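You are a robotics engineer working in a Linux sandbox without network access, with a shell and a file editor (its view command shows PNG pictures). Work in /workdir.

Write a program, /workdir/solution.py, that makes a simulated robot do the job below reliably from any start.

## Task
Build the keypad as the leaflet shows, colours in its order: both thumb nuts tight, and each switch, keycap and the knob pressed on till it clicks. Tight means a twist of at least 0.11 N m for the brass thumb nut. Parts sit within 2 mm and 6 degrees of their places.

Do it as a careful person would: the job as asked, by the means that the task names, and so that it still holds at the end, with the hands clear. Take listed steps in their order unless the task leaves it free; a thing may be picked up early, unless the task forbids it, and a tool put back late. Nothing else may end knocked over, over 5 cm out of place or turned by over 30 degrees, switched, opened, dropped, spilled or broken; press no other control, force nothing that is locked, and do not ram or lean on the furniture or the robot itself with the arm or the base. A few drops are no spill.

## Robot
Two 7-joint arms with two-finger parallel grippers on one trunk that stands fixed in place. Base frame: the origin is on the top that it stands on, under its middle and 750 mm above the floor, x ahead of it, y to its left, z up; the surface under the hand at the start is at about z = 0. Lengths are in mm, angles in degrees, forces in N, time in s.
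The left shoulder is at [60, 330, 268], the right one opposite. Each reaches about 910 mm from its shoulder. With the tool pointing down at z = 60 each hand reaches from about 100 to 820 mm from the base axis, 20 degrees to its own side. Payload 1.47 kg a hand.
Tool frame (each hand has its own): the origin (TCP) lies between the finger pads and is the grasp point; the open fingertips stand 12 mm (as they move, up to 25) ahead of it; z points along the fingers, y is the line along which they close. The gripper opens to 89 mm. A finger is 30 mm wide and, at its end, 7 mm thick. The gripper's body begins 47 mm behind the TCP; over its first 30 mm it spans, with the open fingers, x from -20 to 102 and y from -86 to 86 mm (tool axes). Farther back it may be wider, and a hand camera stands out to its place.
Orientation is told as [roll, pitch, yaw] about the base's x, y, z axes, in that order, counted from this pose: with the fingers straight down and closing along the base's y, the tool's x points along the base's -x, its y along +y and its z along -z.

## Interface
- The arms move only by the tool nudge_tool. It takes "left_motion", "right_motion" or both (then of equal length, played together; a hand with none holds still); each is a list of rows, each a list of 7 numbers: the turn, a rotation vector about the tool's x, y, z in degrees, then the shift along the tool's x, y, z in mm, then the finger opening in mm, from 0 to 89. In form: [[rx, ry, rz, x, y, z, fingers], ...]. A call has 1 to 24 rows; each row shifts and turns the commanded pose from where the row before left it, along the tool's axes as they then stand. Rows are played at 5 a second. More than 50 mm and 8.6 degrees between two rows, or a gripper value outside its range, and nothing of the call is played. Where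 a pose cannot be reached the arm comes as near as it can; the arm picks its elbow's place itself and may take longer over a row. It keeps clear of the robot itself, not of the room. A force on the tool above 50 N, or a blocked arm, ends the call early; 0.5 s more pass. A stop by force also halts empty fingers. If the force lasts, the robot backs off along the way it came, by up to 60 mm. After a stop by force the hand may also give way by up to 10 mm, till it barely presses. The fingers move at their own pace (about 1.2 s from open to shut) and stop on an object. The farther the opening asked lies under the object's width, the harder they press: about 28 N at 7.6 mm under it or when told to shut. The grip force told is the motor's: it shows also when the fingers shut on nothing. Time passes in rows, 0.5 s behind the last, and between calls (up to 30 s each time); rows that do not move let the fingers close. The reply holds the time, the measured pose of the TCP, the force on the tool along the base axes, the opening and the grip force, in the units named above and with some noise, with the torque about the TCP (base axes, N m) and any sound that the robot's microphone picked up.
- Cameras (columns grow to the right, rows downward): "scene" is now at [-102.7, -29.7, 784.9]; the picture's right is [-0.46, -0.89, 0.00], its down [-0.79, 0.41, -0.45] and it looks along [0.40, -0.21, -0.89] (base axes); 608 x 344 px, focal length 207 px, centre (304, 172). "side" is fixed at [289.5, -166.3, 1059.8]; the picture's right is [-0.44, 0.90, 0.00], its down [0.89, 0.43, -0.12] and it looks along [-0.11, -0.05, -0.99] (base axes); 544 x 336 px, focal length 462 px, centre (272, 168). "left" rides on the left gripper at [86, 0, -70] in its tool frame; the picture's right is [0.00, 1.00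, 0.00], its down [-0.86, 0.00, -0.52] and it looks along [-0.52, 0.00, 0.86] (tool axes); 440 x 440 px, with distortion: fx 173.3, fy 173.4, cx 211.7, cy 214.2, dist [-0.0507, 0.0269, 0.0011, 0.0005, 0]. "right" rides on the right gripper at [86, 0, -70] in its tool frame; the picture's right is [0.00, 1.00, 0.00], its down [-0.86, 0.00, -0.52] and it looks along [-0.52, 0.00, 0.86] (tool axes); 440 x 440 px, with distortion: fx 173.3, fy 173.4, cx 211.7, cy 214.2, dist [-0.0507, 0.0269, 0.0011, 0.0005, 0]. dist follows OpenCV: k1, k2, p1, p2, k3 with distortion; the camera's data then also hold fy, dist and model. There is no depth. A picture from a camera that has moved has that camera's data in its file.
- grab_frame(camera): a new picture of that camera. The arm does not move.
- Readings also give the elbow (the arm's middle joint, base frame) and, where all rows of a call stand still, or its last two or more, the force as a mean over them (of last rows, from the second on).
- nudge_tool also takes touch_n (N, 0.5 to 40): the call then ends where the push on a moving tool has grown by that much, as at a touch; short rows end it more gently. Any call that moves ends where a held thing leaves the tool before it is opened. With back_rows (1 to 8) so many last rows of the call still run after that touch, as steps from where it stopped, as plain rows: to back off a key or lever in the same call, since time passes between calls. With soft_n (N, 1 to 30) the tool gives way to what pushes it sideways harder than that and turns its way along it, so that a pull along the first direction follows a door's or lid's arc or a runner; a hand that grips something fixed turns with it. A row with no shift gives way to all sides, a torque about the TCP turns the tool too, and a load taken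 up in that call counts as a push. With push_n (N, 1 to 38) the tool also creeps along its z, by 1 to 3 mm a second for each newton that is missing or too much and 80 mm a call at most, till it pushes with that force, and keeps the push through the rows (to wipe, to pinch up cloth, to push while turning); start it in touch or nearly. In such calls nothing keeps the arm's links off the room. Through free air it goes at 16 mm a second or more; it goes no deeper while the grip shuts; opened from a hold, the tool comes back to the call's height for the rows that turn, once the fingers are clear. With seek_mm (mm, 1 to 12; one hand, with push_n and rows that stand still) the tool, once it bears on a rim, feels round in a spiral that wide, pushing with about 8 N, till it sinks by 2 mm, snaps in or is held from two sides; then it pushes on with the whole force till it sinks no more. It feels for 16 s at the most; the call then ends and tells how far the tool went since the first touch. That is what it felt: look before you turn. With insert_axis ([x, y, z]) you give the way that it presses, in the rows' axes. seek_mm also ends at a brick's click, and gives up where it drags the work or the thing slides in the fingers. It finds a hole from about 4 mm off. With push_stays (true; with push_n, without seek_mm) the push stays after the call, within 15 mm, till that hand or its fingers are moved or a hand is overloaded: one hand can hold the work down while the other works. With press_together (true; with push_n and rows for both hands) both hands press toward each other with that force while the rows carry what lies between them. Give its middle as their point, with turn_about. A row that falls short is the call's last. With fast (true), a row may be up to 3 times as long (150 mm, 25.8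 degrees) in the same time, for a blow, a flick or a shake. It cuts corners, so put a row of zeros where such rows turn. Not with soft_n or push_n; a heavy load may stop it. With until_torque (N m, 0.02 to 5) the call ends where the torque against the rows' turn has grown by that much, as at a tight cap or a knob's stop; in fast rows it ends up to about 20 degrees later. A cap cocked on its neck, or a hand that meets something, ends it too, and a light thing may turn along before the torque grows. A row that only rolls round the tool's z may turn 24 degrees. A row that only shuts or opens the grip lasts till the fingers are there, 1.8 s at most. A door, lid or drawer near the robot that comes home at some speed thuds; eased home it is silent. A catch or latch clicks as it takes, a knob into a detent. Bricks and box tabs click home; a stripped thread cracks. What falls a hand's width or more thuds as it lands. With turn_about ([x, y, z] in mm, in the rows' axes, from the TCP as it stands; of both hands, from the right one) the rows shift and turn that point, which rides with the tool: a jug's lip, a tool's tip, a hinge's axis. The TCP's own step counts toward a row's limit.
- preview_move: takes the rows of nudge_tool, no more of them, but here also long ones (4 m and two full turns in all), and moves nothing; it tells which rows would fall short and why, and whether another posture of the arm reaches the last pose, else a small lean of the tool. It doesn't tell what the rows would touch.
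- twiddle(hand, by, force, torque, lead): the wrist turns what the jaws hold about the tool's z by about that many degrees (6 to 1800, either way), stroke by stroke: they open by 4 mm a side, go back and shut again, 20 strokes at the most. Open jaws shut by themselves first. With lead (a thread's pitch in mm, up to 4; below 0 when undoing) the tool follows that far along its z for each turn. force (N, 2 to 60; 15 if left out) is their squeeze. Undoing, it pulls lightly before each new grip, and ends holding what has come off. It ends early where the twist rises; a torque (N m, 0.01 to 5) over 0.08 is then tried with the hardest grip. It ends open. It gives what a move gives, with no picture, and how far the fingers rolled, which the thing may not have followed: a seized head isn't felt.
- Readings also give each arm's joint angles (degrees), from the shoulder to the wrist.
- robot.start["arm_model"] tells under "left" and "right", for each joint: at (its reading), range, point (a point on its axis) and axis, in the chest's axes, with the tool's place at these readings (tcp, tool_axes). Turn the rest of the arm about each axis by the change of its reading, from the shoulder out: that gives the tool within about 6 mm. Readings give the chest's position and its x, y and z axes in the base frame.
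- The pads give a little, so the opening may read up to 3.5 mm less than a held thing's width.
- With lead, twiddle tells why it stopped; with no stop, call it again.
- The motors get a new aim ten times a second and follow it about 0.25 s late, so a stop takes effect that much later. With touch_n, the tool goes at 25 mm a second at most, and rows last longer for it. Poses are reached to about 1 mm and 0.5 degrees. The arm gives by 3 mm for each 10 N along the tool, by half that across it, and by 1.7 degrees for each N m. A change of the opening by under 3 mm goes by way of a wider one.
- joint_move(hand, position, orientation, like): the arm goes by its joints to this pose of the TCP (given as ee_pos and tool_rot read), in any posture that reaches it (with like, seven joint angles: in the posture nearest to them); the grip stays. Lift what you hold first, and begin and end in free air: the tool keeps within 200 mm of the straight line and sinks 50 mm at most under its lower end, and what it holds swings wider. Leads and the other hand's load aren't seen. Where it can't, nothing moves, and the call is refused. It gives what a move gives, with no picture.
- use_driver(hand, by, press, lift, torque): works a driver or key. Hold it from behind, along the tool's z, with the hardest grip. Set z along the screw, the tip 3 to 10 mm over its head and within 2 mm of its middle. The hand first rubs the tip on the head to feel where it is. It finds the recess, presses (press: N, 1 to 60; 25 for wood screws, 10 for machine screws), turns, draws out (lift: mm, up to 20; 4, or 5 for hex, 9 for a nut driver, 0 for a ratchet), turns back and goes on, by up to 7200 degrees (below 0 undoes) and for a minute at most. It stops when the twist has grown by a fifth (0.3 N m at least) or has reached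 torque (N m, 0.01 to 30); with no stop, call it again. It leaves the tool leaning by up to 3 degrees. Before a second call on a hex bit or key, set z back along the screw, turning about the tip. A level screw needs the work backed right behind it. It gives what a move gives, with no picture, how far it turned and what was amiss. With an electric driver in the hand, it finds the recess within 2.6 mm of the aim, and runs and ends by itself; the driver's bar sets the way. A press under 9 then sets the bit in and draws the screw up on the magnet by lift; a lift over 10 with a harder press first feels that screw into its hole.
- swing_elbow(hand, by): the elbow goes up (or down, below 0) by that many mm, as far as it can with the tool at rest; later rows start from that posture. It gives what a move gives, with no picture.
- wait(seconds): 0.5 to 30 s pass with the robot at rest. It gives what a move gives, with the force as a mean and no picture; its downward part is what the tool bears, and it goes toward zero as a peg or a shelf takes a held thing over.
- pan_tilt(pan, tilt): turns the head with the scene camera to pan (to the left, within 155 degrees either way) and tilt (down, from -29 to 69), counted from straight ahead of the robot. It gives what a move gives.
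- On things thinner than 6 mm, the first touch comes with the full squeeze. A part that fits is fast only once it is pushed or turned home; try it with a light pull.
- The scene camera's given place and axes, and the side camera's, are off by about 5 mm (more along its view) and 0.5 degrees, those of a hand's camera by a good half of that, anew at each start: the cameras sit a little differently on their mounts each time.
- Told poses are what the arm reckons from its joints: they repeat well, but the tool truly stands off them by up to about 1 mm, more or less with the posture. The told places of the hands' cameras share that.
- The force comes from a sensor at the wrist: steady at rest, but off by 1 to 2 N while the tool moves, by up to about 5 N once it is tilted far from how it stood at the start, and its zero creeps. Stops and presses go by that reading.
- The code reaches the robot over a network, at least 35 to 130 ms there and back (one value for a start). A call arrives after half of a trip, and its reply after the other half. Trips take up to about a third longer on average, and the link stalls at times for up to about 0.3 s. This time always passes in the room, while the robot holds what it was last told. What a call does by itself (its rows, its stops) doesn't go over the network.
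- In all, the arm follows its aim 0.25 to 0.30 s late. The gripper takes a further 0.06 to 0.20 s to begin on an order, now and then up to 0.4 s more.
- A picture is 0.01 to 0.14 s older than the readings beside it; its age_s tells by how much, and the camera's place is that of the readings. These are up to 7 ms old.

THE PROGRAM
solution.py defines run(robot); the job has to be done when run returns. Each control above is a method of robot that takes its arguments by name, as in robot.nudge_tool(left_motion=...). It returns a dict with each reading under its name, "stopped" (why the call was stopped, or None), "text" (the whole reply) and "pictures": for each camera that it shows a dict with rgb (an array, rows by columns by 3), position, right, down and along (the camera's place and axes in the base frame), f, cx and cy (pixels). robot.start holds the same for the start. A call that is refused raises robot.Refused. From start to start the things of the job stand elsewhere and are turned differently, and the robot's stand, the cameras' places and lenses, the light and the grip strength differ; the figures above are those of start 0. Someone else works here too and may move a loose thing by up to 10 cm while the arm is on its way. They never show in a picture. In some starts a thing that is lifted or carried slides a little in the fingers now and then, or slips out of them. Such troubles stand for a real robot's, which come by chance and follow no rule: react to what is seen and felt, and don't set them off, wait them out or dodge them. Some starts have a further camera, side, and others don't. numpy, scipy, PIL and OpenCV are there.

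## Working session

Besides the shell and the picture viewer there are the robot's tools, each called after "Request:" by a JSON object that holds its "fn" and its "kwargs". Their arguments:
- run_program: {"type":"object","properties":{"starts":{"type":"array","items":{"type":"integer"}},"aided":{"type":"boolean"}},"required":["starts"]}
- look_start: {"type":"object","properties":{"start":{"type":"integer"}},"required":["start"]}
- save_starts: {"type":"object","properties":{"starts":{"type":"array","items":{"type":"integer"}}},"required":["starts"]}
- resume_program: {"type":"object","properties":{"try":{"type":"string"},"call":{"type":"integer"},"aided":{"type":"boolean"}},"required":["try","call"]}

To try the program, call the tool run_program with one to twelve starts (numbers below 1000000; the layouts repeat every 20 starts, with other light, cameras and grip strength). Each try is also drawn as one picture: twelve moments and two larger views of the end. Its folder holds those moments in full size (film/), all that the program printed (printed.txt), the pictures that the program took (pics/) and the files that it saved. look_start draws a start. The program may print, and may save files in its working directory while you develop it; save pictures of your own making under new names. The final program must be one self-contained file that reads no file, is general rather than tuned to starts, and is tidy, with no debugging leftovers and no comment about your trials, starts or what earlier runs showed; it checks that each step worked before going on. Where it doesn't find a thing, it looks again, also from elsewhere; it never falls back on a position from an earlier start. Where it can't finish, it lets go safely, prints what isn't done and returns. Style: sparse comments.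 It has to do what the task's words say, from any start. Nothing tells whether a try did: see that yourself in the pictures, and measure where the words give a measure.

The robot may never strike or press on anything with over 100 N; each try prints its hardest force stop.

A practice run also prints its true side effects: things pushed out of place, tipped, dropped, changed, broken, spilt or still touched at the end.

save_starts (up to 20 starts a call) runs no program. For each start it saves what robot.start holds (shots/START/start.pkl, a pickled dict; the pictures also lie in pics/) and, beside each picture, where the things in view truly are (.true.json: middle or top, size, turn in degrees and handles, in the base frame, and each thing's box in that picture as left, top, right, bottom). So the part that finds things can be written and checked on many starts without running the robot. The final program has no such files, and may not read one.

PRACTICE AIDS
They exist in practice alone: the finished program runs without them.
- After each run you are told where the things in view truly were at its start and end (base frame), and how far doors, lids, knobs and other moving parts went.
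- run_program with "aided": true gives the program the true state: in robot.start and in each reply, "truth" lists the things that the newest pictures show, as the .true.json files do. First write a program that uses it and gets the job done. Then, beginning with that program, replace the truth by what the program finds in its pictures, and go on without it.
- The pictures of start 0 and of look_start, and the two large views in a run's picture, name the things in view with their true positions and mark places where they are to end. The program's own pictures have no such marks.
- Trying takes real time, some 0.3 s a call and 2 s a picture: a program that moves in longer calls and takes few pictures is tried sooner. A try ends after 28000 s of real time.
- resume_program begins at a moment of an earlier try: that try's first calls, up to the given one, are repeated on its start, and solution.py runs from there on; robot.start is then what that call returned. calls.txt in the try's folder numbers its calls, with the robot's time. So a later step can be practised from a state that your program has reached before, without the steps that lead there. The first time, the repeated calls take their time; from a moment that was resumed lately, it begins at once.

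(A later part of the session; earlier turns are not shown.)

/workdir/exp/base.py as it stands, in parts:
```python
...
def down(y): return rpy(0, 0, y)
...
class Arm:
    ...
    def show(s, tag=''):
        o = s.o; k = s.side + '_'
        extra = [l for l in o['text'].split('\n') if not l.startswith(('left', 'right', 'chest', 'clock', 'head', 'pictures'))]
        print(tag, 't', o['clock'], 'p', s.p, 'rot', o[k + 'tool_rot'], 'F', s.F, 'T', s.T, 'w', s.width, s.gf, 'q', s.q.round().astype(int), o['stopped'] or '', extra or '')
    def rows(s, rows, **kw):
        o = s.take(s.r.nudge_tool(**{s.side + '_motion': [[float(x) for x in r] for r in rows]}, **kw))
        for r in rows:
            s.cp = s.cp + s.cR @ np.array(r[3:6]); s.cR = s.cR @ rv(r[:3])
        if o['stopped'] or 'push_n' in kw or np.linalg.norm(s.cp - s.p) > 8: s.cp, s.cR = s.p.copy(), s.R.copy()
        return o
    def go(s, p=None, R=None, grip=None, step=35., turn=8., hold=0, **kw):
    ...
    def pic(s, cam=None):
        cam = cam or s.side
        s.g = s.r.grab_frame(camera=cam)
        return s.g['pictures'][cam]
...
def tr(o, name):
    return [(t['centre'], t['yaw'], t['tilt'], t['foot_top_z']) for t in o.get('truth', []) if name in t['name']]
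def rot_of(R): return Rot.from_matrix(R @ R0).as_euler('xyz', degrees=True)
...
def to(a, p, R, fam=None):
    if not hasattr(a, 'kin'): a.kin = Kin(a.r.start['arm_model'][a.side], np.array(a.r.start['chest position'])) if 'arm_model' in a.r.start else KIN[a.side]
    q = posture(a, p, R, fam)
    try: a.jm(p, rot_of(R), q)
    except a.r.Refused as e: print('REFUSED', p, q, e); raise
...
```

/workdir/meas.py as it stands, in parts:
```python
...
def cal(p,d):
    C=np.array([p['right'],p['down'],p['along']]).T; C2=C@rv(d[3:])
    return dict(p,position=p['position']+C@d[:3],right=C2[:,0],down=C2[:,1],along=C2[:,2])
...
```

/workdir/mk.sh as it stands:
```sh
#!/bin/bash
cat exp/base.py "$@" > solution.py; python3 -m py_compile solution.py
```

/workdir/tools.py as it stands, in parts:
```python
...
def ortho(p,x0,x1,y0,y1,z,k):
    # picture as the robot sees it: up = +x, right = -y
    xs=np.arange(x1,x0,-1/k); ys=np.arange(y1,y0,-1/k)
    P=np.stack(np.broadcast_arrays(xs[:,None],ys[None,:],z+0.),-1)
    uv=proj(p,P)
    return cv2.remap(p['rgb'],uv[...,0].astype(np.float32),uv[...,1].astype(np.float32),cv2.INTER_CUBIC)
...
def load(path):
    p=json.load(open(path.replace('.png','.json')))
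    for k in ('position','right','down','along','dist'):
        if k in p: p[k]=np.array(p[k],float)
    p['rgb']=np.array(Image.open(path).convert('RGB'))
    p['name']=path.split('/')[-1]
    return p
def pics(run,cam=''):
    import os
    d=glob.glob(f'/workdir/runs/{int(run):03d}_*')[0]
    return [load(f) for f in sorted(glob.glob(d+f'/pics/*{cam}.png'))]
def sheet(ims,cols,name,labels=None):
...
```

```bash
cd /workdir; cat meas.py; cat exp/e5.py; ls runs; cat shots/0/pics/*side*.true.json | head -c 3000
```

```text
from tools import *
from scipy.spatial.transform import Rotation as Rot
from scipy.optimize import least_squares
from scipy.ndimage import map_coordinates
def rv(v): return Rot.from_rotvec(v,degrees=True).as_matrix()
def seg(a,b,step=3,m=1.5):
    a,b=np.array(a,float),np.array(b,float); L=np.linalg.norm(b-a); n=step if isinstance(step,int) else 3
    t=np.linspace(m/L,1-m/L,n)[:,None]; return np.hstack([a+t*(b-a),np.tile((b-a)/L,(n,1))])
def rect(cx,cy,w,h,z,n1,n2):
    c=[(cx-w/2,cy-h/2,z),(cx+w/2,cy-h/2,z),(cx+w/2,cy+h/2,z),(cx-w/2,cy+h/2,z)]
    return np.vstack([seg(c[i],c[(i+1)%4],(n1,n2)[i%2],2.5) for i in range(4)])
def circ(cx,cy,r,z,n=12):
    a=np.arange(n)*2*np.pi/n; return np.stack([cx+r*np.cos(a),cy+r*np.sin(a),z+0*a,-np.sin(a),np.cos(a),0*a],1)
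def cal(p,d):
    C=np.array([p['right'],p['down'],p['along']]).T; C2=C@rv(d[3:])
    return dict(p,position=p['position']+C@d[:3],right=C2[:,0],down=C2[:,1],along=C2[:,2])
def place(E,x,y,z,yaw):
    R=rv([0,0,yaw]); return np.hstack([E[:,:3]@R.T+[x,y,z],E[:,3:]@R.T])
def find(p,E,rng):
    uv=proj(p,E[:,:3]); t=proj(p,E[:,:3]+.1*E[:,3:])-uv; t/=np.linalg.norm(t,axis=1)[:,None]; n=t[:,::-1]*[1,-1]
    s=np.arange(-rng-1,rng+1.01,.25)
    g=uv[:,None,None]+s[None,:,None,None]*n[:,None,None]+np.array([-1,0,1])[None,None,:,None]*t[:,None,None]
    im=p['rgb'].astype(np.float32)
    v=cv2.remap(im,g[...,0].reshape(len(E),-1).astype(np.float32),g[...,1].reshape(len(E),-1).astype(np.float32),cv2.INTER_CUBIC).reshape(len(E),len(s),3,3).mean(2)
    d=np.linalg.norm(v[:,6:]-v[:,:-6],axis=-1); ss=s[3:-3]; k=d[:,1:-1].argmax(1)+1; i=np.arange(len(E))
    a,b,c=d[i,k-1],d[i,k],d[i,k+1]; off=ss[k]+.125*(a-c)/np.minimum(a-2*b+c,-1e-6)
    ok=(b>=a)&(b>=c)&(b>18)&(uv>6).all(1)&(uv[:,0]<433)&(uv[:,1]<335)&(v.min(1).max(1)>-1)
    fin=(uv[:,1]>232)&(abs(uv[:,0]-209)>55)
    return uv+off[:,None]*n,n,ok&~fin
if __name__=='__main__':
  names=dict(cw=214,ch=44,cz=24,pw=210,ph=42,hs=14,h0=-66,pitch=19.05,he=59,st=93,sr=2.6,rr=6.,ri=2.8,bz=18.)
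  S=[0,4,6,15]; Ls=[pickle.load(open(f'runs/008_start{i}/log.pkl','rb')) for i in S]
  def model(g,x,i):
    g=dict(zip(names,g))
    case=place(rect(0,0,g['cw'],g['ch'],g['cz'],30,10),x[6],x[7],0,x[8])
    pl=np.vstack([rect(0,0,g['pw'],g['ph'],0,20,8)]+[rect(u,0,g['hs'],g['hs'],0,3,3) for u in list(g['h0']+g['pitch']*np.arange(6))+[g['he']]]+[circ(s*g['st'],0,g['sr'],0,8) for s in(-1,1)])
    out=[case,place(pl,x[9],x[10],21,x[11])]
    if i==0: out.append(place(np.vstack([rect(0,0,210,42,0,20,8)]+[circ(s*g['st'],0,g[r],0) for s in (-1,1) for r in('rr','ri')]),199,-160,g['bz'],-90))
    return np.vstack(out)
  X=[]
  for i in S:
    y=[t for t in truth(i) if 'plate' in t['name']][0]['centre'][1]; X.append([0]*6+[294,y+120,-90,199,y,-90])
  x=np.r_[list(names.values()),np.ravel(X)]; ng=len(names)
  for rng in (6,5,4,3,2,1.5,1.5):
    obs=[]
    for j,L in enumerate(Ls):
        xj=x[ng+12*j:ng+12*j+12]; E=model(x[:ng],xj,S[j])
        for l in L:
            p=cal(l['pic'],xj[:6]); m,n,ok=find(p,E,rng); ok&=np.linalg.norm(E[:,:3]-p['position'],axis=1)<330; obs.append((j,l['pic'],m[ok],n[ok],ok))
    def res(x):
        Es=[model(x[:ng],x[ng+12*j:ng+12*j+12],S[j]) for j in range(4)]
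        return np.concatenate([((proj(cal(p,x[ng+12*j:ng+12*j+6]),Es[j][ok,:3])-m)*n).sum(1) for j,p,m,n,ok in obs]+[(x[:ng]-list(names.values()))*.2])
    r=least_squares(res,x,loss='cauchy',f_scale=rng/5,max_nfev=8); x=r.x
    print(rng,len(r.fun),np.median(abs(r.fun)).round(3))
  print(dict(zip(names,x[:ng].round(2).tolist()))); print(x[ng:].reshape(4,12))
  for j,L in enumerate(Ls):
    l=L[5]; p=cal(l['pic'],x[ng+12*j:ng+12*j+6]); print(l['R'].T@(l['pic']['position']-l['p']), l['R'].T@(p['position']-l['p']), l['R'].T@p['along'], l['R'].T@p['right'])
  pickle.dump(x[ng:].reshape(4,12),open('tmp/cal8.pkl','wb'))
def run(robot):
    a = Arm(robot, 'right'); b = Arm(robot, 'left'); t0 = time.time()
    log = []
    def pic():
        p = a.pic(); log.append(dict(p=a.p, R=a.R, q=a.q, w=a.width, pic={k: v for k, v in p.items()}, truth=a.g.get('truth')))
    to(b, [440, 420, 400], down(-40), 0); b.show('left')
    yc = tr(robot.start, 'plate')[0][0][1] + 120
    for y in (-600, -400, -200, 0, 170):
        to(a, [295, y, 170], down(90), 0); a.show('%.1f' % (time.time() - t0)); pic()
    for yaw in (90, 180, -90):
        to(a, [290, yc, 110], down(yaw), 0); a.show('%.1f' % (time.time() - t0)); pic()
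    pickle.dump(log, open('log.pkl', 'wb'))
    print(t0, time.time())
002_start15
003_start0
004_start0
005_start0
006_start0
007_start0
008_start0
008_start15
008_start4
008_start6
{"time_s": 0.0, "things": [{"name": "circuit board", "centre": [199.0, -160.0, 26.0], "size": [210.0, 42.0, 21.0], "yaw": -90.0, "tilt": 0, "foot_top_z": [16.0, 37.0], "box": [248, 159, 339, 215]}, {"name": "switch plate", "centre": [199.0, -410.0, 19.0], "size": [210.0, 42.0, 5.0], "yaw": -90.0, "tilt": 0, "foot_top_z": [16.0, 21.0], "box": [150, 112, 240, 167]}, {"name": "brass thumb nut", "centre": [175.0, 0.0, 12.0], "size": [16.0, 16.0, 11.0], "yaw": -63.0, "tilt": 0, "foot_top_z": [6.0, 17.0], "box": [358, 205, 366, 212]}, {"name": "brass thumb nut", "centre": [201.0, -565.0, 12.0], "size": [16.0, 16.0, 11.0], "yaw": -90.0, "tilt": 0, "foot_top_z": [6.0, 17.0], "box": [131, 108, 139, 116]}, {"name": "green key switch", "centre": [309.0, -490.0, 14.0], "size": [16.0, 16.0, 15.0], "yaw": -86.0, "tilt": 0, "foot_top_z": [6.0, 21.0], "box": [138, 163, 147, 172]}, {"name": "green keycap", "centre": [276.0, -83.0, 12.0], "size": [18.0, 18.0, 12.0], "yaw": 24.0, "tilt": 0, "foot_top_z": [6.0, 18.0], "box": [305, 229, 313, 237]}, {"name": "red key switch", "centre": [242.0, -92.0, 14.0], "size": [16.0, 16.0, 15.0], "yaw": 170.0, "tilt": 0, "foot_top_z": [6.0, 21.0], "box": [308, 213, 317, 222]}, {"name": "red keycap", "centre": [248.0, -432.0, 12.0], "size": [18.0, 18.0, 12.0], "yaw": 23.0, "tilt": 0, "foot_top_z": [6.0, 18.0], "box": [173, 151, 181, 159]}, {"name": "yellow key switch", "centre": [259.0, -490.0, 14.0], "size": [16.0, 16.0, 15.0], "yaw": -81.0, "tilt": 0, "foot_top_z": [6.0, 21.0], "box": [148, 144, 157, 152]}, {"name": "yellow keycap", "centre": [262.0, 36.0, 12.0], "size": [18.0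, 18.0, 12.0], "yaw": 127.0, "tilt": 0, "foot_top_z": [6.0, 18.0], "box": [355, 246, 365, 255]}, {"name": "blue key switch", "centre": [310.0, -120.0, 14.0], "size": [16.0, 16.0, 15.0], "yaw": 56.0, "tilt": 0, "foot_top_z": [6.0, 21.0], "box": [284, 235, 293, 244]}, {"name": "blue keycap", "centre": [319.0, -421.0, 12.0], "size": [18.0, 18.0, 12.0], "yaw": 42.0, "tilt": 0, "foot_top_z": [6.0, 18.0], "box": [162, 180, 172, 189]}, {"name": "white key switch", "centre": [306.0, 12.0, 14.0], "size": [16.0, 16.0, 15.0], "yaw": -25.0, "tilt": 0, "foot_top_z": [6.0, 21.0], "box": [337, 259, 347, 268]}, {"name": "white keycap", "centre": [309.0, -540.0, 12.0], "size": [18.0, 18.0, 12.0], "yaw": -96.0, "tilt": 0, "foot_top_z": [6.0, 18.0], "box": [118, 153, 129, 164]}, {"name": "purple key switch", "centre": [259.0, -540.0, 14.0], "size": [16.0, 16.0, 15.0], "yaw": -100.0, "tilt": 0, "foot_top_z": [6.0, 21.0], "box": [128, 134, 138, 143]}, {"name": "purple keycap", "centre": [217.0, -28.0, 12.0], "size": [18.0, 18.0, 12.0], "yaw": -18.0, "tilt": 0, "foot_top_z": [6.0, 18.0], "box": [337, 214, 348, 225]}]}
```

View /workdir/start0/pics/000_side.png

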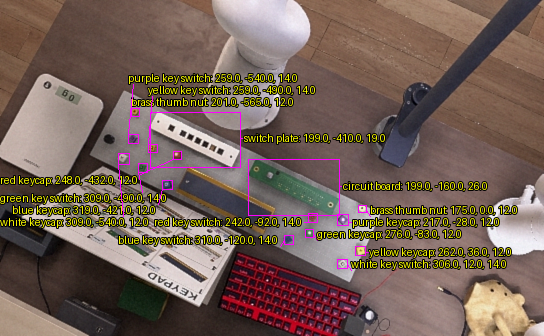

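```bash
cd /workdir; cat > tmp/v.py <<'E'
import sys; sys.path.insert(0,'/workdir')
from tools import *
L=pickle.load(open('runs/008_start0/log.pkl','rb'))
sheet([l['pic']['rgb'] for l in L],4,'a')
print(pickle.load(open('tmp/cal8.pkl','rb')))
E
python3 tmp/v.py; ls tmp | head -100
```

```text
[[   1.68   -1.72    3.12   -0.26    0.58    0.18  290.85 -285.61  -90.2   196.47 -410.26  -89.96]
 [   0.5     3.12    2.3     0.19    0.38   -0.3   294.61 -286.14  -89.92  200.66 -411.58  -89.81]
 [  -0.46   -0.04   -4.23    0.02    0.16   -0.32  291.16 -387.91  -90.01  196.72 -513.12  -89.9 ]
 [  -0.77    1.18    3.53   -0.36    0.07    0.06  291.97 -187.77  -90.05  197.59 -312.73  -89.93]]
a.png
b.png
cal8.pkl
g0.png
g1.png
g2.png
g3.png
v.py
```

View /workdir/tmp/a.png

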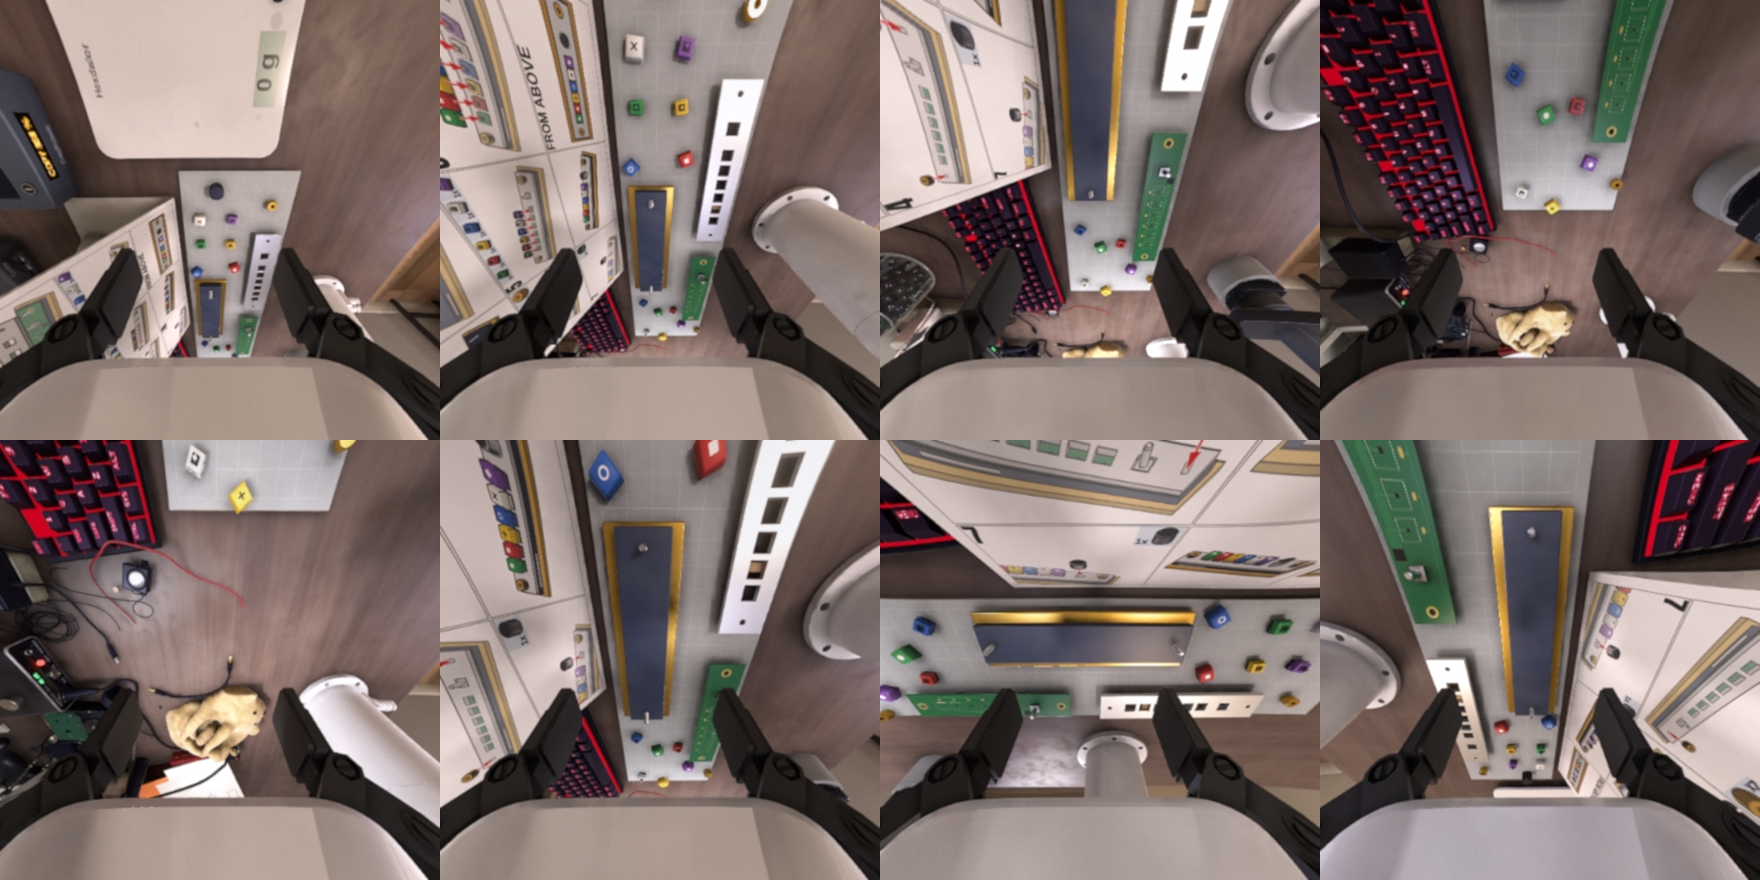

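```bash
cd /workdir; cat >> exp/base.py <<'E'
def tip(w): return 12 + np.sqrt(55**2 - (35.465 - (89 - w) / 2)**2) - 42.04
def short(a, tag=''):
    o = a.o
    extra = [l for l in o['text'].split('\n') if not l.startswith(('left', 'right', 'chest', 'clock', 'head', 'pictures')) and l.strip()]
    print(tag, 't%.0f' % o['clock'], a.p, rot_of(a.R).round(1), 'F', a.F, 'T', a.T, 'w', a.width, a.gf, o['stopped'] or '', extra or '')
E
cat > exp/e6.py <<'E'
def run(robot):
    a = Arm(robot, 'right'); b = Arm(robot, 'left')
    to(b, [440, 420, 400], down(-40), 0)
    C = np.array([294., -285.])
    for name, xy, fam in (('board', (199, -160), 0), ('plate', (199, -410), 1)):
        to(a, [*xy, 90], down(90), fam); a.show('above')
        a.go(grip=58); a.pic()
        a.go([*xy, 17 + tip(42)], step=15); short(a, 'down')
        a.go(grip=0, hold=3); short(a, 'shut'); p0 = a.p.copy(); a.pic()
        a.go([*xy, 100], step=15); short(a, 'up'); a.pic(); print(tr(a.g, name))
        to(a, [*C, 100], down(90), 0); a.show('over'); a.pic(); print(tr(a.g, name))
        a.go([*C, 76], step=10); short(a, 'low'); a.pic(); print(tr(a.g, name))
        a.go([*C, 40], step=3, touch_n=4); short(a, 'touch'); a.pic(); print(tr(a.g, name))
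        a.rows([[0] * 6 + [0]] * 3, push_n=8, seek_mm=4); short(a, 'seek'); a.pic(); print(tr(a.g, name))
        a.rows([[0] * 6 + [0]] * 10, push_n=8); short(a, 'push'); a.pic(); print(tr(a.g, name))
        a.go(grip=54, hold=3); short(a, 'open')
        a.go([*C, 100], step=15); a.pic(); print(tr(a.g, name))
E
./mk.sh exp/e6.py
```

```text
(no output)
```

Request:
{"fn": "run_program", "kwargs": {"starts": [0], "aided": true}}

```text
start 0: the program crashed; ended at 58 s after 31 calls; force stops 0; side effects: pad plate is still touched; picture: runs/009_start0/film.png
truly, at the start (base frame, mm): circuit board middle [199.0, -160.0, 26.0], turned -90.0 degrees; switch plate middle [199.0, -410.0, 19.0], turned -90.0 degrees; brass thumb nut middle [175.0, 0.0, 12.0], turned -63.0 degrees; brass thumb nut middle [201.0, -565.0, 12.0], turned -90.0 degrees; green key switch middle [309.0, -490.0, 14.0], turned -86.0 degrees; green keycap middle [276.0, -83.0, 12.0], turned 24.0 degrees; red key switch middle [242.0, -92.0, 14.0], turned 170.0 degrees; red keycap middle [248.0, -432.0, 12.0], turned 23.0 degrees; yellow key switch middle [259.0, -490.0, 14.0], turned -81.0 degrees; yellow keycap middle [262.0, 36.0, 12.0], turned 127.0 degrees; blue key switch middle [310.0, -120.0, 14.0], turned 56.0 degrees; blue keycap middle [319.0, -421.0, 12.0], turned 42.0 degrees; white key switch middle [306.0, 12.0, 14.0], turned -25.0 degrees; white keycap middle [309.0, -540.0, 12.0], turned -96.0 degrees; purple key switch middle [259.0, -540.0, 14.0], turned -100.0 degrees; purple keycap middle [217.0, -28.0, 12.0], turned -18.0 degrees
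truly, at the end (base frame, mm): circuit board middle [202.0, -160.0, 26.0], turned -90.0 degrees; switch plate middle [199.0, -410.0, 78.0], turned -90.0 degrees; brass thumb nut middle [175.0, 0.0, 12.0], turned -63.0 degrees; brass thumb nut middle [201.0, -565.0, 12.0], turned -90.0 degrees; green key switch middle [309.0, -490.0, 14.0], turned -86.0 degrees; green keycap middle [276.0, -83.0, 12.0], turned 24.0 degrees; red key switch middle [242.0, -92.0, 14.0], turned 170.0 degrees; red keycap middle [248.0, -432.0, 12.0], turned 23.0 degrees; yellow key switch middle [259.0, -490.0, 14.0], turned -81.0 degrees; yellow keycap middle [262.0, 36.0, 12.0], turned 127.0 degrees; blue key switch middle [310.0, -120.0, 14.0], turned 56.0 degrees; blue keycap middle [319.0, -421.0, 12.0], turned 42.0 degrees; white key switch middle [306.0, 12.0, 14.0], turned -25.0 degrees; white keycap middle [309.0, -540.0, 12.0], turned -96.0 degrees; purple key switch middle [259.0, -540.0, 14.0], turned -100.0 degrees; purple keycap middle [217.0, -28.0, 12.0], turned -18.0 degrees
changed by as much as was asked; the commanded pose now lies on the row's line, as far along as the tool got ["stopped in row 12 (right hand): the force on the tool changed by as much as was asked; the commanded pose now lies on the row's line, as far along as the tool got"]
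[([202.0, -160.0, 26.0], -90.0, 0, [16.0, 37.0])]
seek t40 [ 294.9 -285.3   48.2] [-0.7  0.  91.3] F [ 4.  -0.6  7.5] T [ 0.01 -0.08  0.  ] w 0.0 22.1  ['the right tool went since the first touch: [0.8, -0.3, 0.0]']
[([202.0, -160.0, 26.0], -90.0, 0, [16.0, 37.0])]
push t43 [ 294.5 -285.1   48.2] [-0.6  0.1 90.2] F [ 1.  -0.6  9.2] T [ 0.03 -0.02  0.  ] w 0.0 22.0  
[([202.0, -160.0, 26.0], -90.0, 0, [16.0, 37.0])]
open t45 [ 295.  -284.8   47.6] [-0.7  0.  90.2] F [-0.2  0.   0. ] T [ 0.   -0.03  0.01] w 53.6 0.1  
[([202.0, -160.0, 26.0], -90.0, 0, [16.0, 37.0])]
above t 51.7 p [ 199.  -410.2   89.8] rot [-0.3, 0.0, 89.9] F [ 0.  -0.2  0.2] T [0.04 0.   0.01] w 53.6 0.0 q [   2  -19  -25  160  167  -38 -102]  
down t54 [ 198.9 -409.7   40. ] [ 0.  0. 90.] F [ 0.1 -0.3  0. ] T [0.04 0.01 0.  ] w 57.6 0.0  
shut t56 [ 199.3 -409.9   40.6] [ 0.   0.  89.9] F [-0.3  0.4  0.5] T [ 0.05 -0.04 -0.01] w 42.1 27.3  
up t58 [ 199.2 -409.8  100.4] [-0.1  0.  89.9] F [ 0.  -0.3 -0.5] T [0.03 0.   0.  ] w 42.1 27.7  
[([199.0, -410.0, 78.0], -90.0, 0, [76.0, 81.0])]
REFUSED [np.float64(294.0), np.float64(-285.0), 100] [ 10.93 -37.2    0.   171.99   0.    45.21 100.93] it found no way there; nothing moved
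Traceback (most recent call last):
  File "solution.py", line 125, in run
    to(a, [*C, 100], down(90), 0); a.show('over'); a.pic(); print(tr(a.g, name))
    ~~^^^^^^^^^^^^^^^^^^^^^^^^^^^
  File "solution.py", line 100, in to
    try: a.jm(p, rot_of(R), q)
         ~~~~^^^^^^^^^^^^^^^^^
  File "solution.py", line 47, in jm
    s.take(s.r.joint_move(hand=s.side, position=[float(x) for x in p], orientation=[float(x) for x in rot], **kw))
           ~~~~~~~~~~~~~~^^^^^^^^^^^^^^^^^^^^^^^^^^^^^^^^^^^^^^^^^^^^^^^^^^^^^^^^^^^^^^^^^^^^^^^^^^^^^^^^^^^^^^^^
Refused: it found no way there; nothing moved
```

```bash
cd /workdir; head -12 runs/009_start0/printed.txt | cut -c1-220; python3 -c "
from tools import *
P=pics(9,'right'); sheet([p['rgb'] for p in P[:12]],4,'a',[p['name'] for p in P])"
```

```text
above t 10.0 p [ 198.  -160.2   89.9] rot [0.0, 0.2, 90.0] F [ 0.2 -0.1  0.2] T [0.02 0.03 0.  ] w 88.9 0.0 q [ 69 -44 -24 175 -23  48 157]  
down t13 [ 199.  -159.7   40.9] [ 0.   0.2 90. ] F [0.2 0.2 0.3] T [-0.02  0.03  0.  ] w 58.0 0.1  
shut t15 [ 199.7 -159.7   41.8] [ 0.  0. 90.] F [-0.6 -0.2  4. ] T [-0.04  0.02  0.  ] w 0.0 4.8  
up t16 [ 198.9 -159.8   53.8] [ 0.  -0.1 90. ] F [0.4 0.2 0.7] T [-0.01  0.04 -0.01] w 0.0 15.8 stopped in row 3 (right hand): the held thing left the tool; the commanded pose is now the measured one ['stopped in row 3 (
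[([202.0, -160.0, 26.0], -90.0, 0, [16.0, 37.0])]
over t 18.6 p [ 293.9 -285.1  100. ] rot [0.2, 0.1, 90.1] F [-0.1  0.   0.1] T [ 0.   -0.01  0.  ] w 0.0 22.7 q [ 10 -37   1 172   1  45 100]  
[([202.0, -160.0, 26.0], -90.0, 0, [16.0, 37.0])]
low t20 [ 294.1 -284.8   75.7] [ 0.2  0.2 90.1] F [0.2 0.  0.2] T [ 0.    0.03 -0.01] w 0.0 23.1  
[([202.0, -160.0, 26.0], -90.0, 0, [16.0, 37.0])]
touch t23 [ 294.2 -284.9   48.4] [ 0.2  0.2 90.1] F [-0.3  0.2  1.3] T [0.03 0.03 0.  ] w 0.0 21.9 stopped in row 12 (right hand): the force on the tool changed by as much as was asked; the commanded pose now lies on the
[([202.0, -160.0, 26.0], -90.0, 0, [16.0, 37.0])]
seek t40 [ 294.9 -285.3   48.2] [-0.7  0.  91.3] F [ 4.  -0.6  7.5] T [ 0.01 -0.08  0.  ] w 0.0 22.1  ['the right tool went since the first touch: [0.8, -0.3, 0.0]']
```

View /workdir/tmp/a.png

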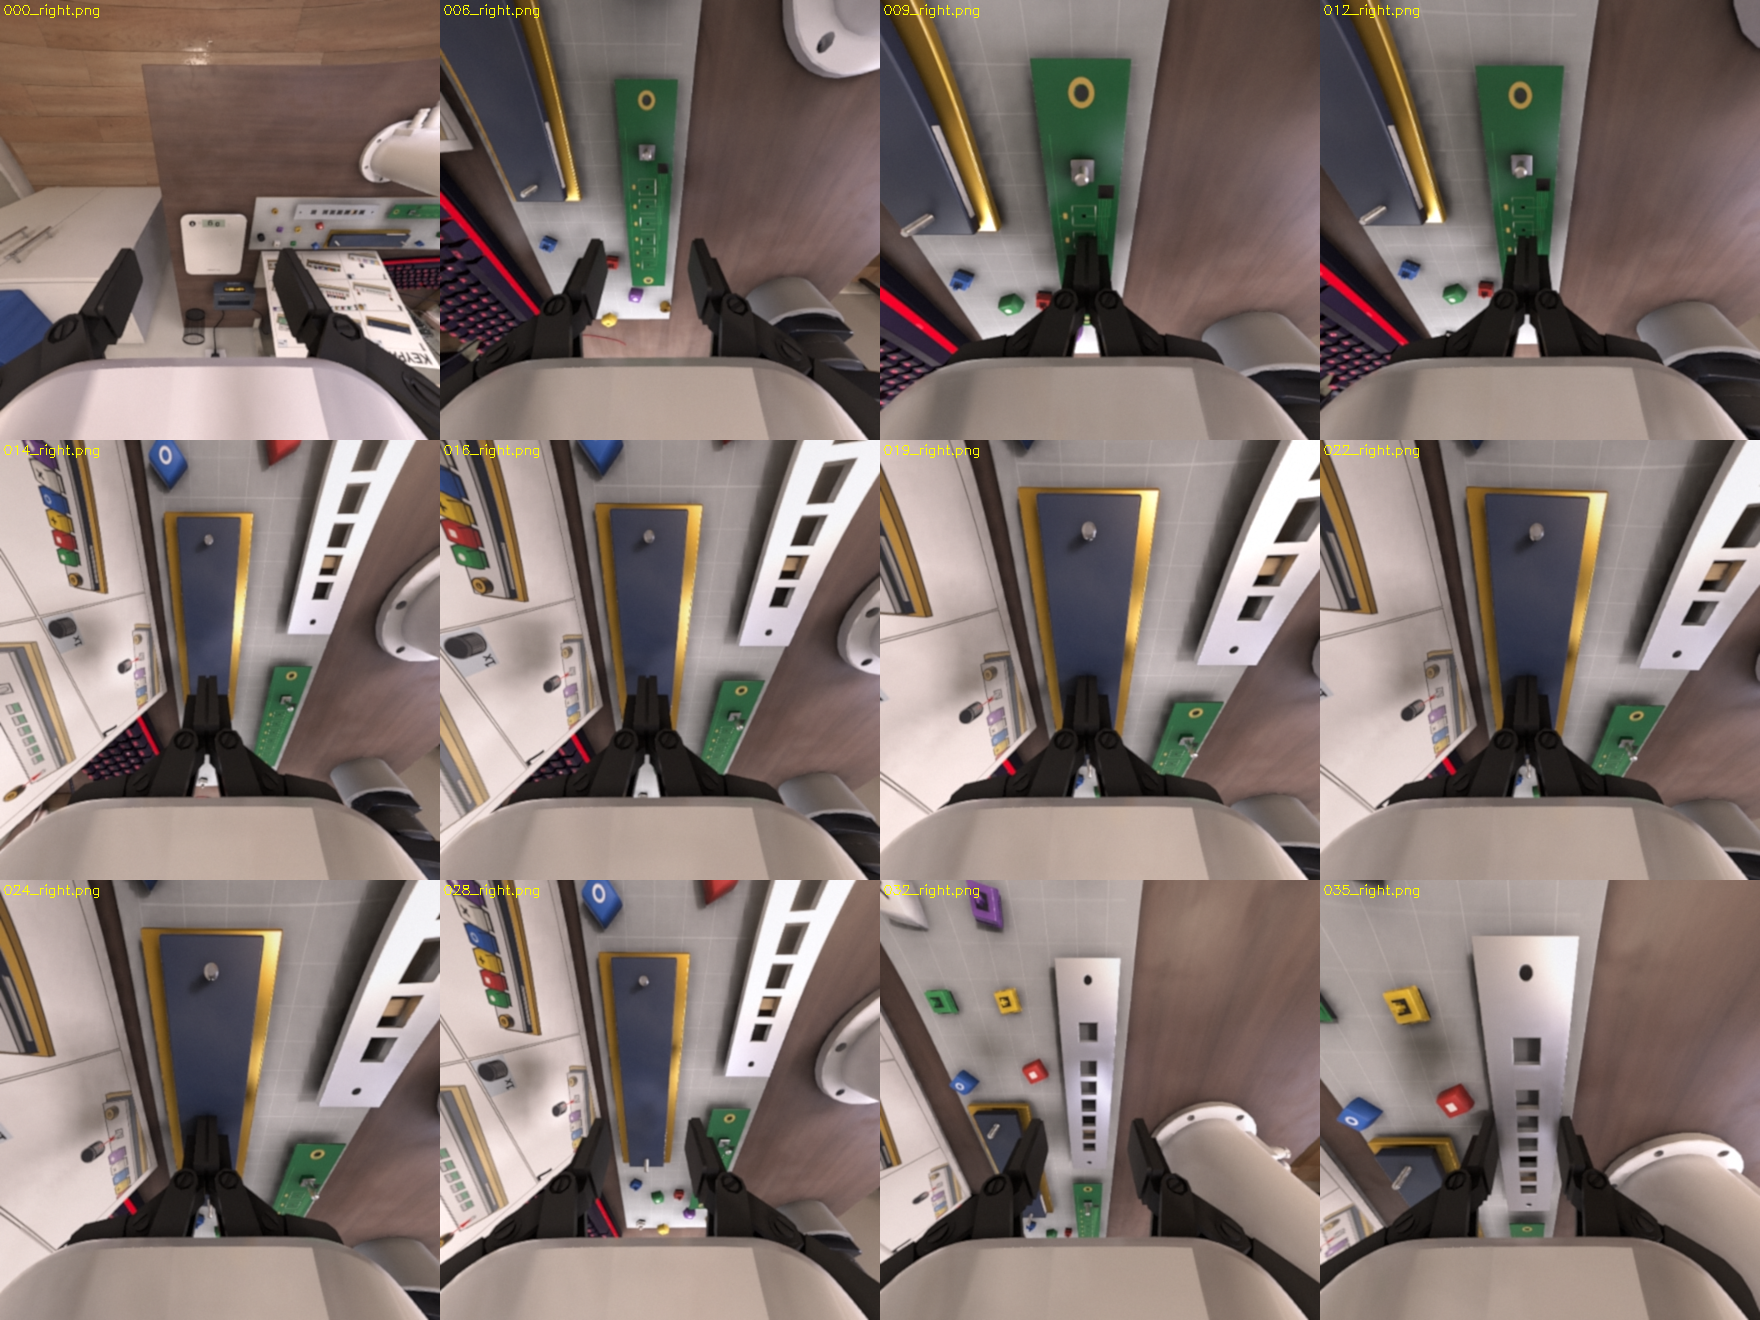

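```bash
cd /workdir; sed -i "s/o\['stopped'\] or '', extra or '')\$/' | '.join(l[:230] for l in extra))/" exp/base.py; tail -3 exp/base.py
cat > exp/e6.py <<'E'
def run(robot):
    a = Arm(robot, 'right'); b = Arm(robot, 'left')
    to(b, [440, 420, 400], down(-40), 0)
    C = np.array([294., -285.])
    for name, xy, fam, zt in (('board', (199, -160), 0, 13), ('plate', (199, -410), 1, 16.5)):
        to(a, [*xy, 90], down(90), fam); a.show('above')
        a.go(grip=58); a.pic()
        a.go([*xy, zt + tip(42)], step=15); short(a, 'down')
        a.go(grip=0, hold=3); short(a, 'shut'); p0 = a.p.copy(); a.pic()
        a.go([*xy, 100], step=15); a.show('up'); a.pic(); print(tr(a.g, name))
        to(a, [*C, 100], down(90), fam); a.show('over'); a.pic(); print(tr(a.g, name))
        a.go([*C, 76], step=10); short(a, 'low'); a.pic(); print(tr(a.g, name))
        a.go([*C, 40], step=3, touch_n=4); short(a, 'touch'); a.pic(); print(tr(a.g, name))
        if a.p[2] > 53:
            a.rows([[0] * 6 + [0]] * 3, push_n=6, seek_mm=4); short(a, 'seek'); a.pic(); print(tr(a.g, name))
        a.rows([[0] * 6 + [0]] * 10, push_n=5); a.show('push'); a.pic(); print(tr(a.g, name))
        a.go(grip=54, hold=3); short(a, 'open')
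        a.go([*C, 100], step=15); a.pic(); print(tr(a.g, name))
E
./mk.sh exp/e6.py
```

```text
    o = a.o
    extra = [l for l in o['text'].split('\n') if not l.startswith(('left', 'right', 'chest', 'clock', 'head', 'pictures')) and l.strip()]
    print(tag, 't%.0f' % o['clock'], a.p, rot_of(a.R).round(1), 'F', a.F, 'T', a.T, 'w', a.width, a.gf, ' | '.join(l[:230] for l in extra))
```

Request:
{"fn": "run_program", "kwargs": {"starts": [0], "aided": true}}

```text
start 0: the program ran to its end; ended at 76 s after 43 calls; force stops 0; side effects: none; picture: runs/010_start0/film.png
truly, at the start (base frame, mm): circuit board middle [199.0, -160.0, 26.0], turned -90.0 degrees; switch plate middle [199.0, -410.0, 19.0], turned -90.0 degrees; brass thumb nut middle [175.0, 0.0, 12.0], turned -63.0 degrees; brass thumb nut middle [201.0, -565.0, 12.0], turned -90.0 degrees; green key switch middle [309.0, -490.0, 14.0], turned -86.0 degrees; green keycap middle [276.0, -83.0, 12.0], turned 24.0 degrees; red key switch middle [242.0, -92.0, 14.0], turned 170.0 degrees; red keycap middle [248.0, -432.0, 12.0], turned 23.0 degrees; yellow key switch middle [259.0, -490.0, 14.0], turned -81.0 degrees; yellow keycap middle [262.0, 36.0, 12.0], turned 127.0 degrees; blue key switch middle [310.0, -120.0, 14.0], turned 56.0 degrees; blue keycap middle [319.0, -421.0, 12.0], turned 42.0 degrees; white key switch middle [306.0, 12.0, 14.0], turned -25.0 degrees; white keycap middle [309.0, -540.0, 12.0], turned -96.0 degrees; purple key switch middle [259.0, -540.0, 14.0], turned -100.0 degrees; purple keycap middle [217.0, -28.0, 12.0], turned -18.0 degrees
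truly, at the end (base frame, mm): circuit board middle [287.0, -288.0, 34.0], turned -87.0 degrees; switch plate middle [292.0, -287.0, 36.0], turned -90.0 degrees; brass thumb nut middle [174.0, -1.0, 12.0], turned -63.0 degrees; brass thumb nut middle [201.0, -566.0, 12.0], turned -90.0 degrees; green key switch middle [309.0, -491.0, 14.0], turned -86.0 degrees; green keycap middle [275.0, -84.0, 12.0], turned 24.0 degrees; red key switch middle [241.0, -93.0, 14.0], turned 170.0 degrees; red keycap middle [248.0, -433.0, 12.0], turned 23.0 degrees; yellow key switch middle [259.0, -491.0, 14.0], turned -81.0 degrees; yellow keycap middle [261.0, 35.0, 12.0], turned 127.0 degrees; blue key switch middle [309.0, -121.0, 14.0], turned 56.0 degrees; blue keycap middle [319.0, -422.0, 12.0], turned 42.0 degrees; white key switch middle [305.0, 11.0, 14.0], turned -25.0 degrees; white keycap middle [309.0, -541.0, 12.0], turned -96.0 degrees; purple key switch middle [259.0, -541.0, 14.0], turned -100.0 degrees; purple keycap middle [216.0, -29.0, 12.0], turned -18.0 degrees
[294.0, -285.0, 50.0], -90.0, 0, [40.0, 61.0])]
seek t40 [ 286.8 -287.9   47.9] [-0.2 -0.2 93.8] F [ 3.  -2.   1.8] T [-0.05 -0.04 -0.33] w 42.1 27.4 the right tool went since the first touch: [-7.0, -3.0, 0.2]
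[([287.0, -288.0, 38.0], -86.0, 1, [27.0, 48.0])]
push t 43.2 p [ 286.8 -287.8   47.9] rot [-0.2, -0.3, 93.9] F [2.3 1.6 2.6] T [-0.03  0.03 -0.3 ] w 42.1 27.2 q [  9 -26   2 177   3  30  95] 
[([287.0, -288.0, 38.0], -86.0, 1, [27.0, 48.0])]
open t45 [ 285.  -287.9   46.4] [-0.2 -0.3 94.4] F [-0.2  0.  -0.1] T [ 0.01 -0.04  0.01] w 54.0 0.0 
[([286.0, -287.0, 34.0], -87.0, 0, [24.0, 45.0])]
above t 51.6 p [ 198.9 -410.2   89.6] rot [0.1, 0.1, 89.9] F [-0.3 -0.3  0.1] T [ 0.05 -0.05  0.01] w 54.0 0.2 q [   2  -18  -24  160  168  -38 -102] 
down t54 [ 198.6 -410.6   39.5] [ 0.2  0.1 89.9] F [ 0.  -0.1  0.3] T [0. 0. 0.] w 58.0 0.0 
shut t56 [ 198.9 -410.3   39.7] [ 0.2  0.1 89.9] F [-0.1  0.4  0.5] T [-0.02 -0.03 -0.02] w 42.1 27.3 
up t 57.6 p [ 198.6 -410.1   99.7] rot [0.1, 0.1, 89.8] F [-0.2  0.1 -1. ] T [ 0.   -0.03  0.  ] w 42.1 27.2 q [   3  -20  -25  159  166  -40 -100] 
[([199.0, -411.0, 79.0], -90.0, 0, [76.0, 81.0])]
over t 60.3 p [ 294.1 -285.1   99.6] rot [0.0, -0.1, 90.3] F [-0.2 -0.5 -1.1] T [ 0.07 -0.04  0.  ] w 42.1 27.3 q [ 82  -8 -66 144 169 -40 -66] 
[([294.0, -286.0, 79.0], -90.0, 0, [76.0, 82.0])]
low t62 [ 293.9 -285.4   75.8] [ 0.1  0.1 89.9] F [-0.1  0.1 -0.7] T [-0.02 -0.03  0.  ] w 42.1 27.7 
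[([294.0, -286.0, 55.0], -90.0, 0, [52.0, 57.0])]
touch t64 [ 294.5 -285.4   63.7] [ 0.1  0.1 89.9] F [-0.1  0.   0. ] T [-0.04 -0.04  0.02] w 42.1 27.0 stopped in row 6 (right hand): the force on the tool changed by as much as was asked; the commanded pose now lies on the row's line, as far along as the tool got
[([295.0, -286.0, 43.0], -90.0, 0, [40.0, 45.0])]
seek t70 [ 291.9 -288.    56.6] [ 0.5 -3.5 90.4] F [-0.2 -0.4  1.5] T [ 0.05 -0.01 -0.08] w 42.1 27.4 the right tool went since the first touch: [-2.4, -2.7, -7.0] | stopped in row 3 (right hand): it sank and bears again, or is held from two sides; the commanded pose is now the measured one
[([292.0, -287.0, 36.0], -90.0, 4, [25.0, 46.0])]
push t 72.3 p [ 292.1 -287.9   56.6] rot [0.5, -3.4, 90.3] F [-1.4  0.4  4.6] T [-0.32 -0.03 -0.16] w 42.1 27.2 q [113 -14 -98 147 160 -32 -58] 
[([292.0, -287.0, 36.0], -90.0, 4, [25.0, 46.0])]
open t74 [ 291.9 -287.9   56.6] [ 0.5 -3.4 90.4] F [ 0.1 -0.5  0.5] T [0.06 0.   0.01] w 54.4 0.1 
[([292.0, -287.0, 36.0], -90.0, 4, [26.0, 46.0])]
```

```bash
cd /workdir; head -12 runs/010_start0/printed.txt | cut -c1-220; python3 -c "
from tools import *
P=pics(10,'right')[1:]; sheet([p['rgb'][:330,60:360] for p in P],6,'a',[p['name'] for p in P])"
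```

```text
above t 9.9 p [ 198.6 -159.6   89.8] rot [0.0, 0.3, 90.2] F [ 0.4 -0.2  0.1] T [ 0.03  0.05 -0.01] w 88.9 0.1 q [ 69 -44 -24 175 -23  48 156] 
down t13 [ 199.2 -159.6   37.1] [ 0.   0.1 90.2] F [0.2 0.1 0.4] T [0.   0.02 0.  ] w 58.0 0.1 
shut t15 [ 198.9 -160.    36.7] [ 0.   0.  90.2] F [0.1 0.1 0.6] T [-0.02  0.02  0.  ] w 42.1 27.8 
up t 16.6 p [ 199.2 -160.6  100.4] rot [0.0, 0.0, 90.1] F [ 0.   0.4 -0.3] T [-0.06  0.01  0.  ] w 42.1 27.2 q [ 68 -46 -23 174 -21  51 156] 
[([199.0, -160.0, 90.0], -90.0, 0, [80.0, 100.0])]
over t 18.8 p [ 294.2 -285.   100.2] rot [0.0, -0.1, 90.0] F [0.5 0.2 0. ] T [-0.03  0.07  0.  ] w 42.1 27.4 q [ 10 -37   2 172   1  45 100] 
[([294.0, -285.0, 90.0], -90.0, 0, [79.0, 100.0])]
low t20 [ 293.  -285.1   76.1] [ 0.  -0.1 89.9] F [0.2 0.  0. ] T [0.01 0.03 0.  ] w 42.1 27.0 
[([293.0, -285.0, 66.0], -90.0, 0, [55.0, 76.0])]
touch t22 [ 293.6 -285.3   60.5] [-0.1 -0.1 89.9] F [-0.2  0.   0. ] T [ 0.   -0.02 -0.01] w 42.1 27.6 stopped in row 7 (right hand): the force on the tool changed by as much as was asked; the commanded pose now lies on 
[([294.0, -285.0, 50.0], -90.0, 0, [40.0, 61.0])]
seek t40 [ 286.8 -287.9   47.9] [-0.2 -0.2 93.8] F [ 3.  -2.   1.8] T [-0.05 -0.04 -0.33] w 42.1 27.4 the right tool went since the first touch: [-7.0, -3.0, 0.2]
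```

View /workdir/tmp/a.png

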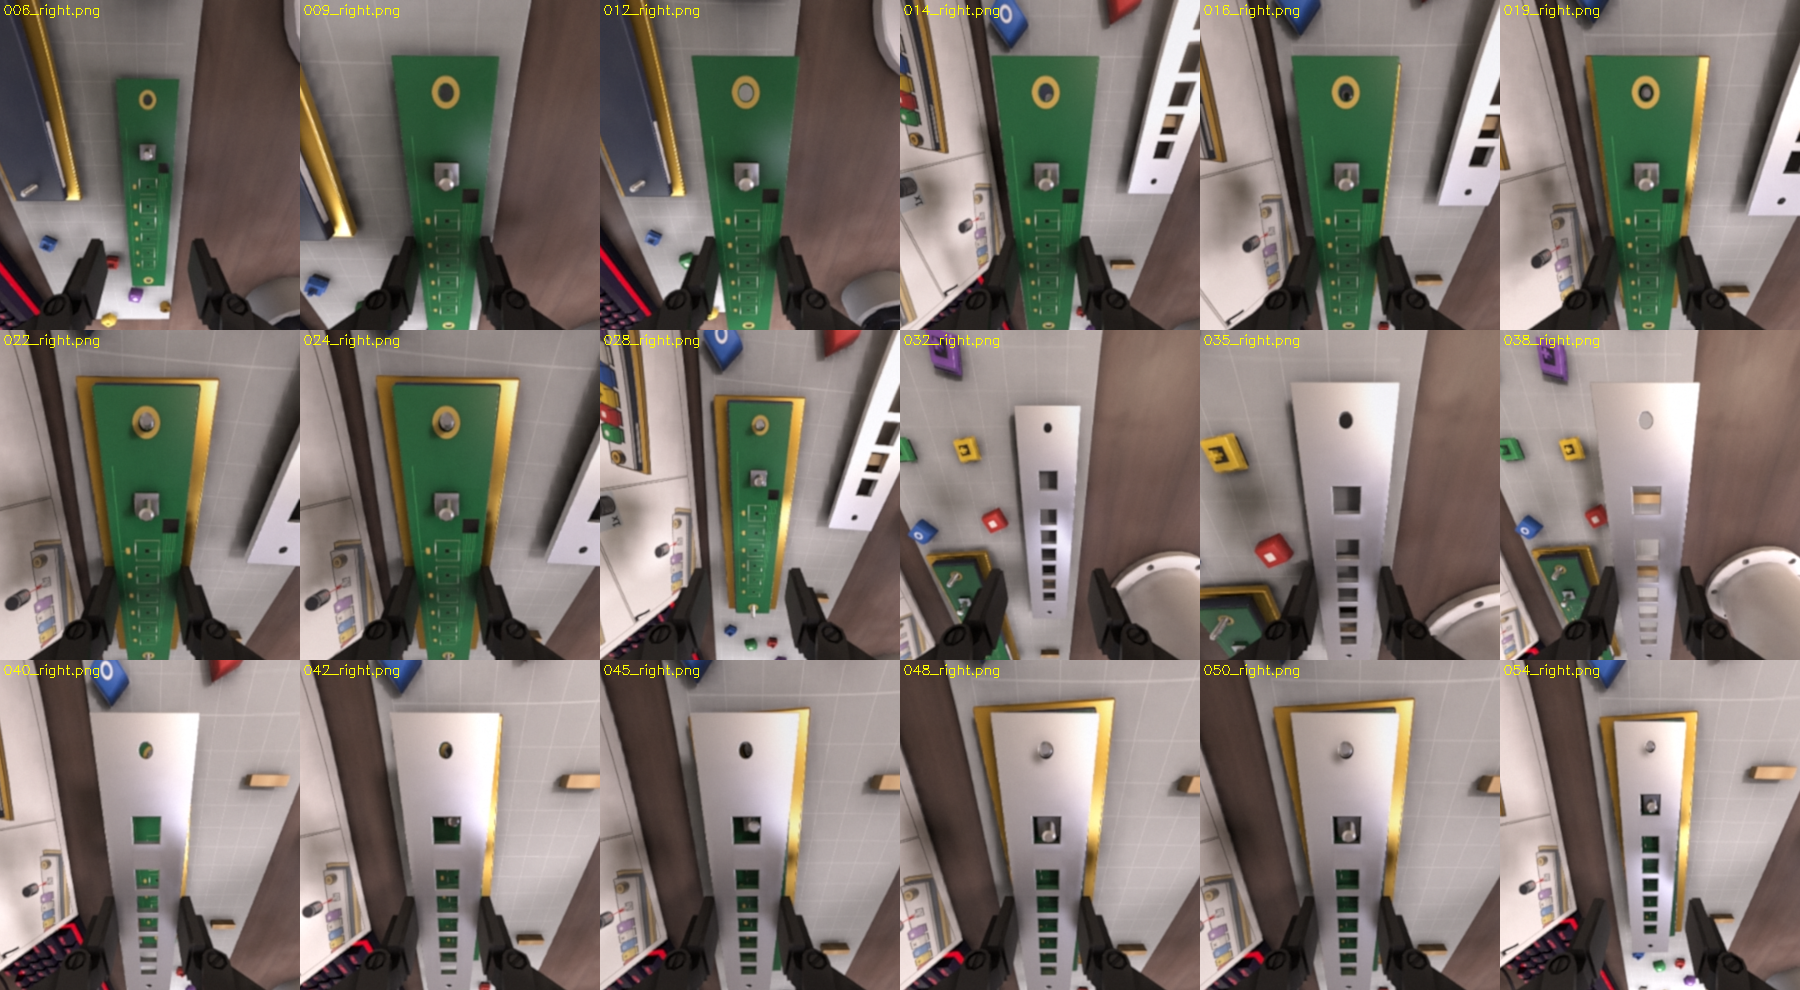

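```bash
cd /workdir; cat > tmp/v.py <<'E'
import sys; sys.path.insert(0,'/workdir')
from meas import *
c=pickle.load(open('tmp/cal8.pkl','rb'))[0]
P={p['name'][:3]:cal(p,c[:6]) for p in pics(10,'right')}
Q={p['name'][:3]:cal(p,c[:6]) for p in pics(9,'right')}
ims=[]
for p,z in ((Q['014'],40),(Q['016'],40),(Q['019'],40),(P['019'],41),(P['048'],38),(P['045'],45)):
    ims.append(ortho(p,279,303,-391,-367,z,12))
for p,z in ((Q['009'],40),(Q['012'],40),(P['028'],40),(P['019'],41),(P['009'],40),(P['035'],40)):
    ims.append(ortho(p,279,303,-204,-180,z,12))
sheet(ims,6,'a')
E
python3 tmp/v.py
```

```text
(no output)
```

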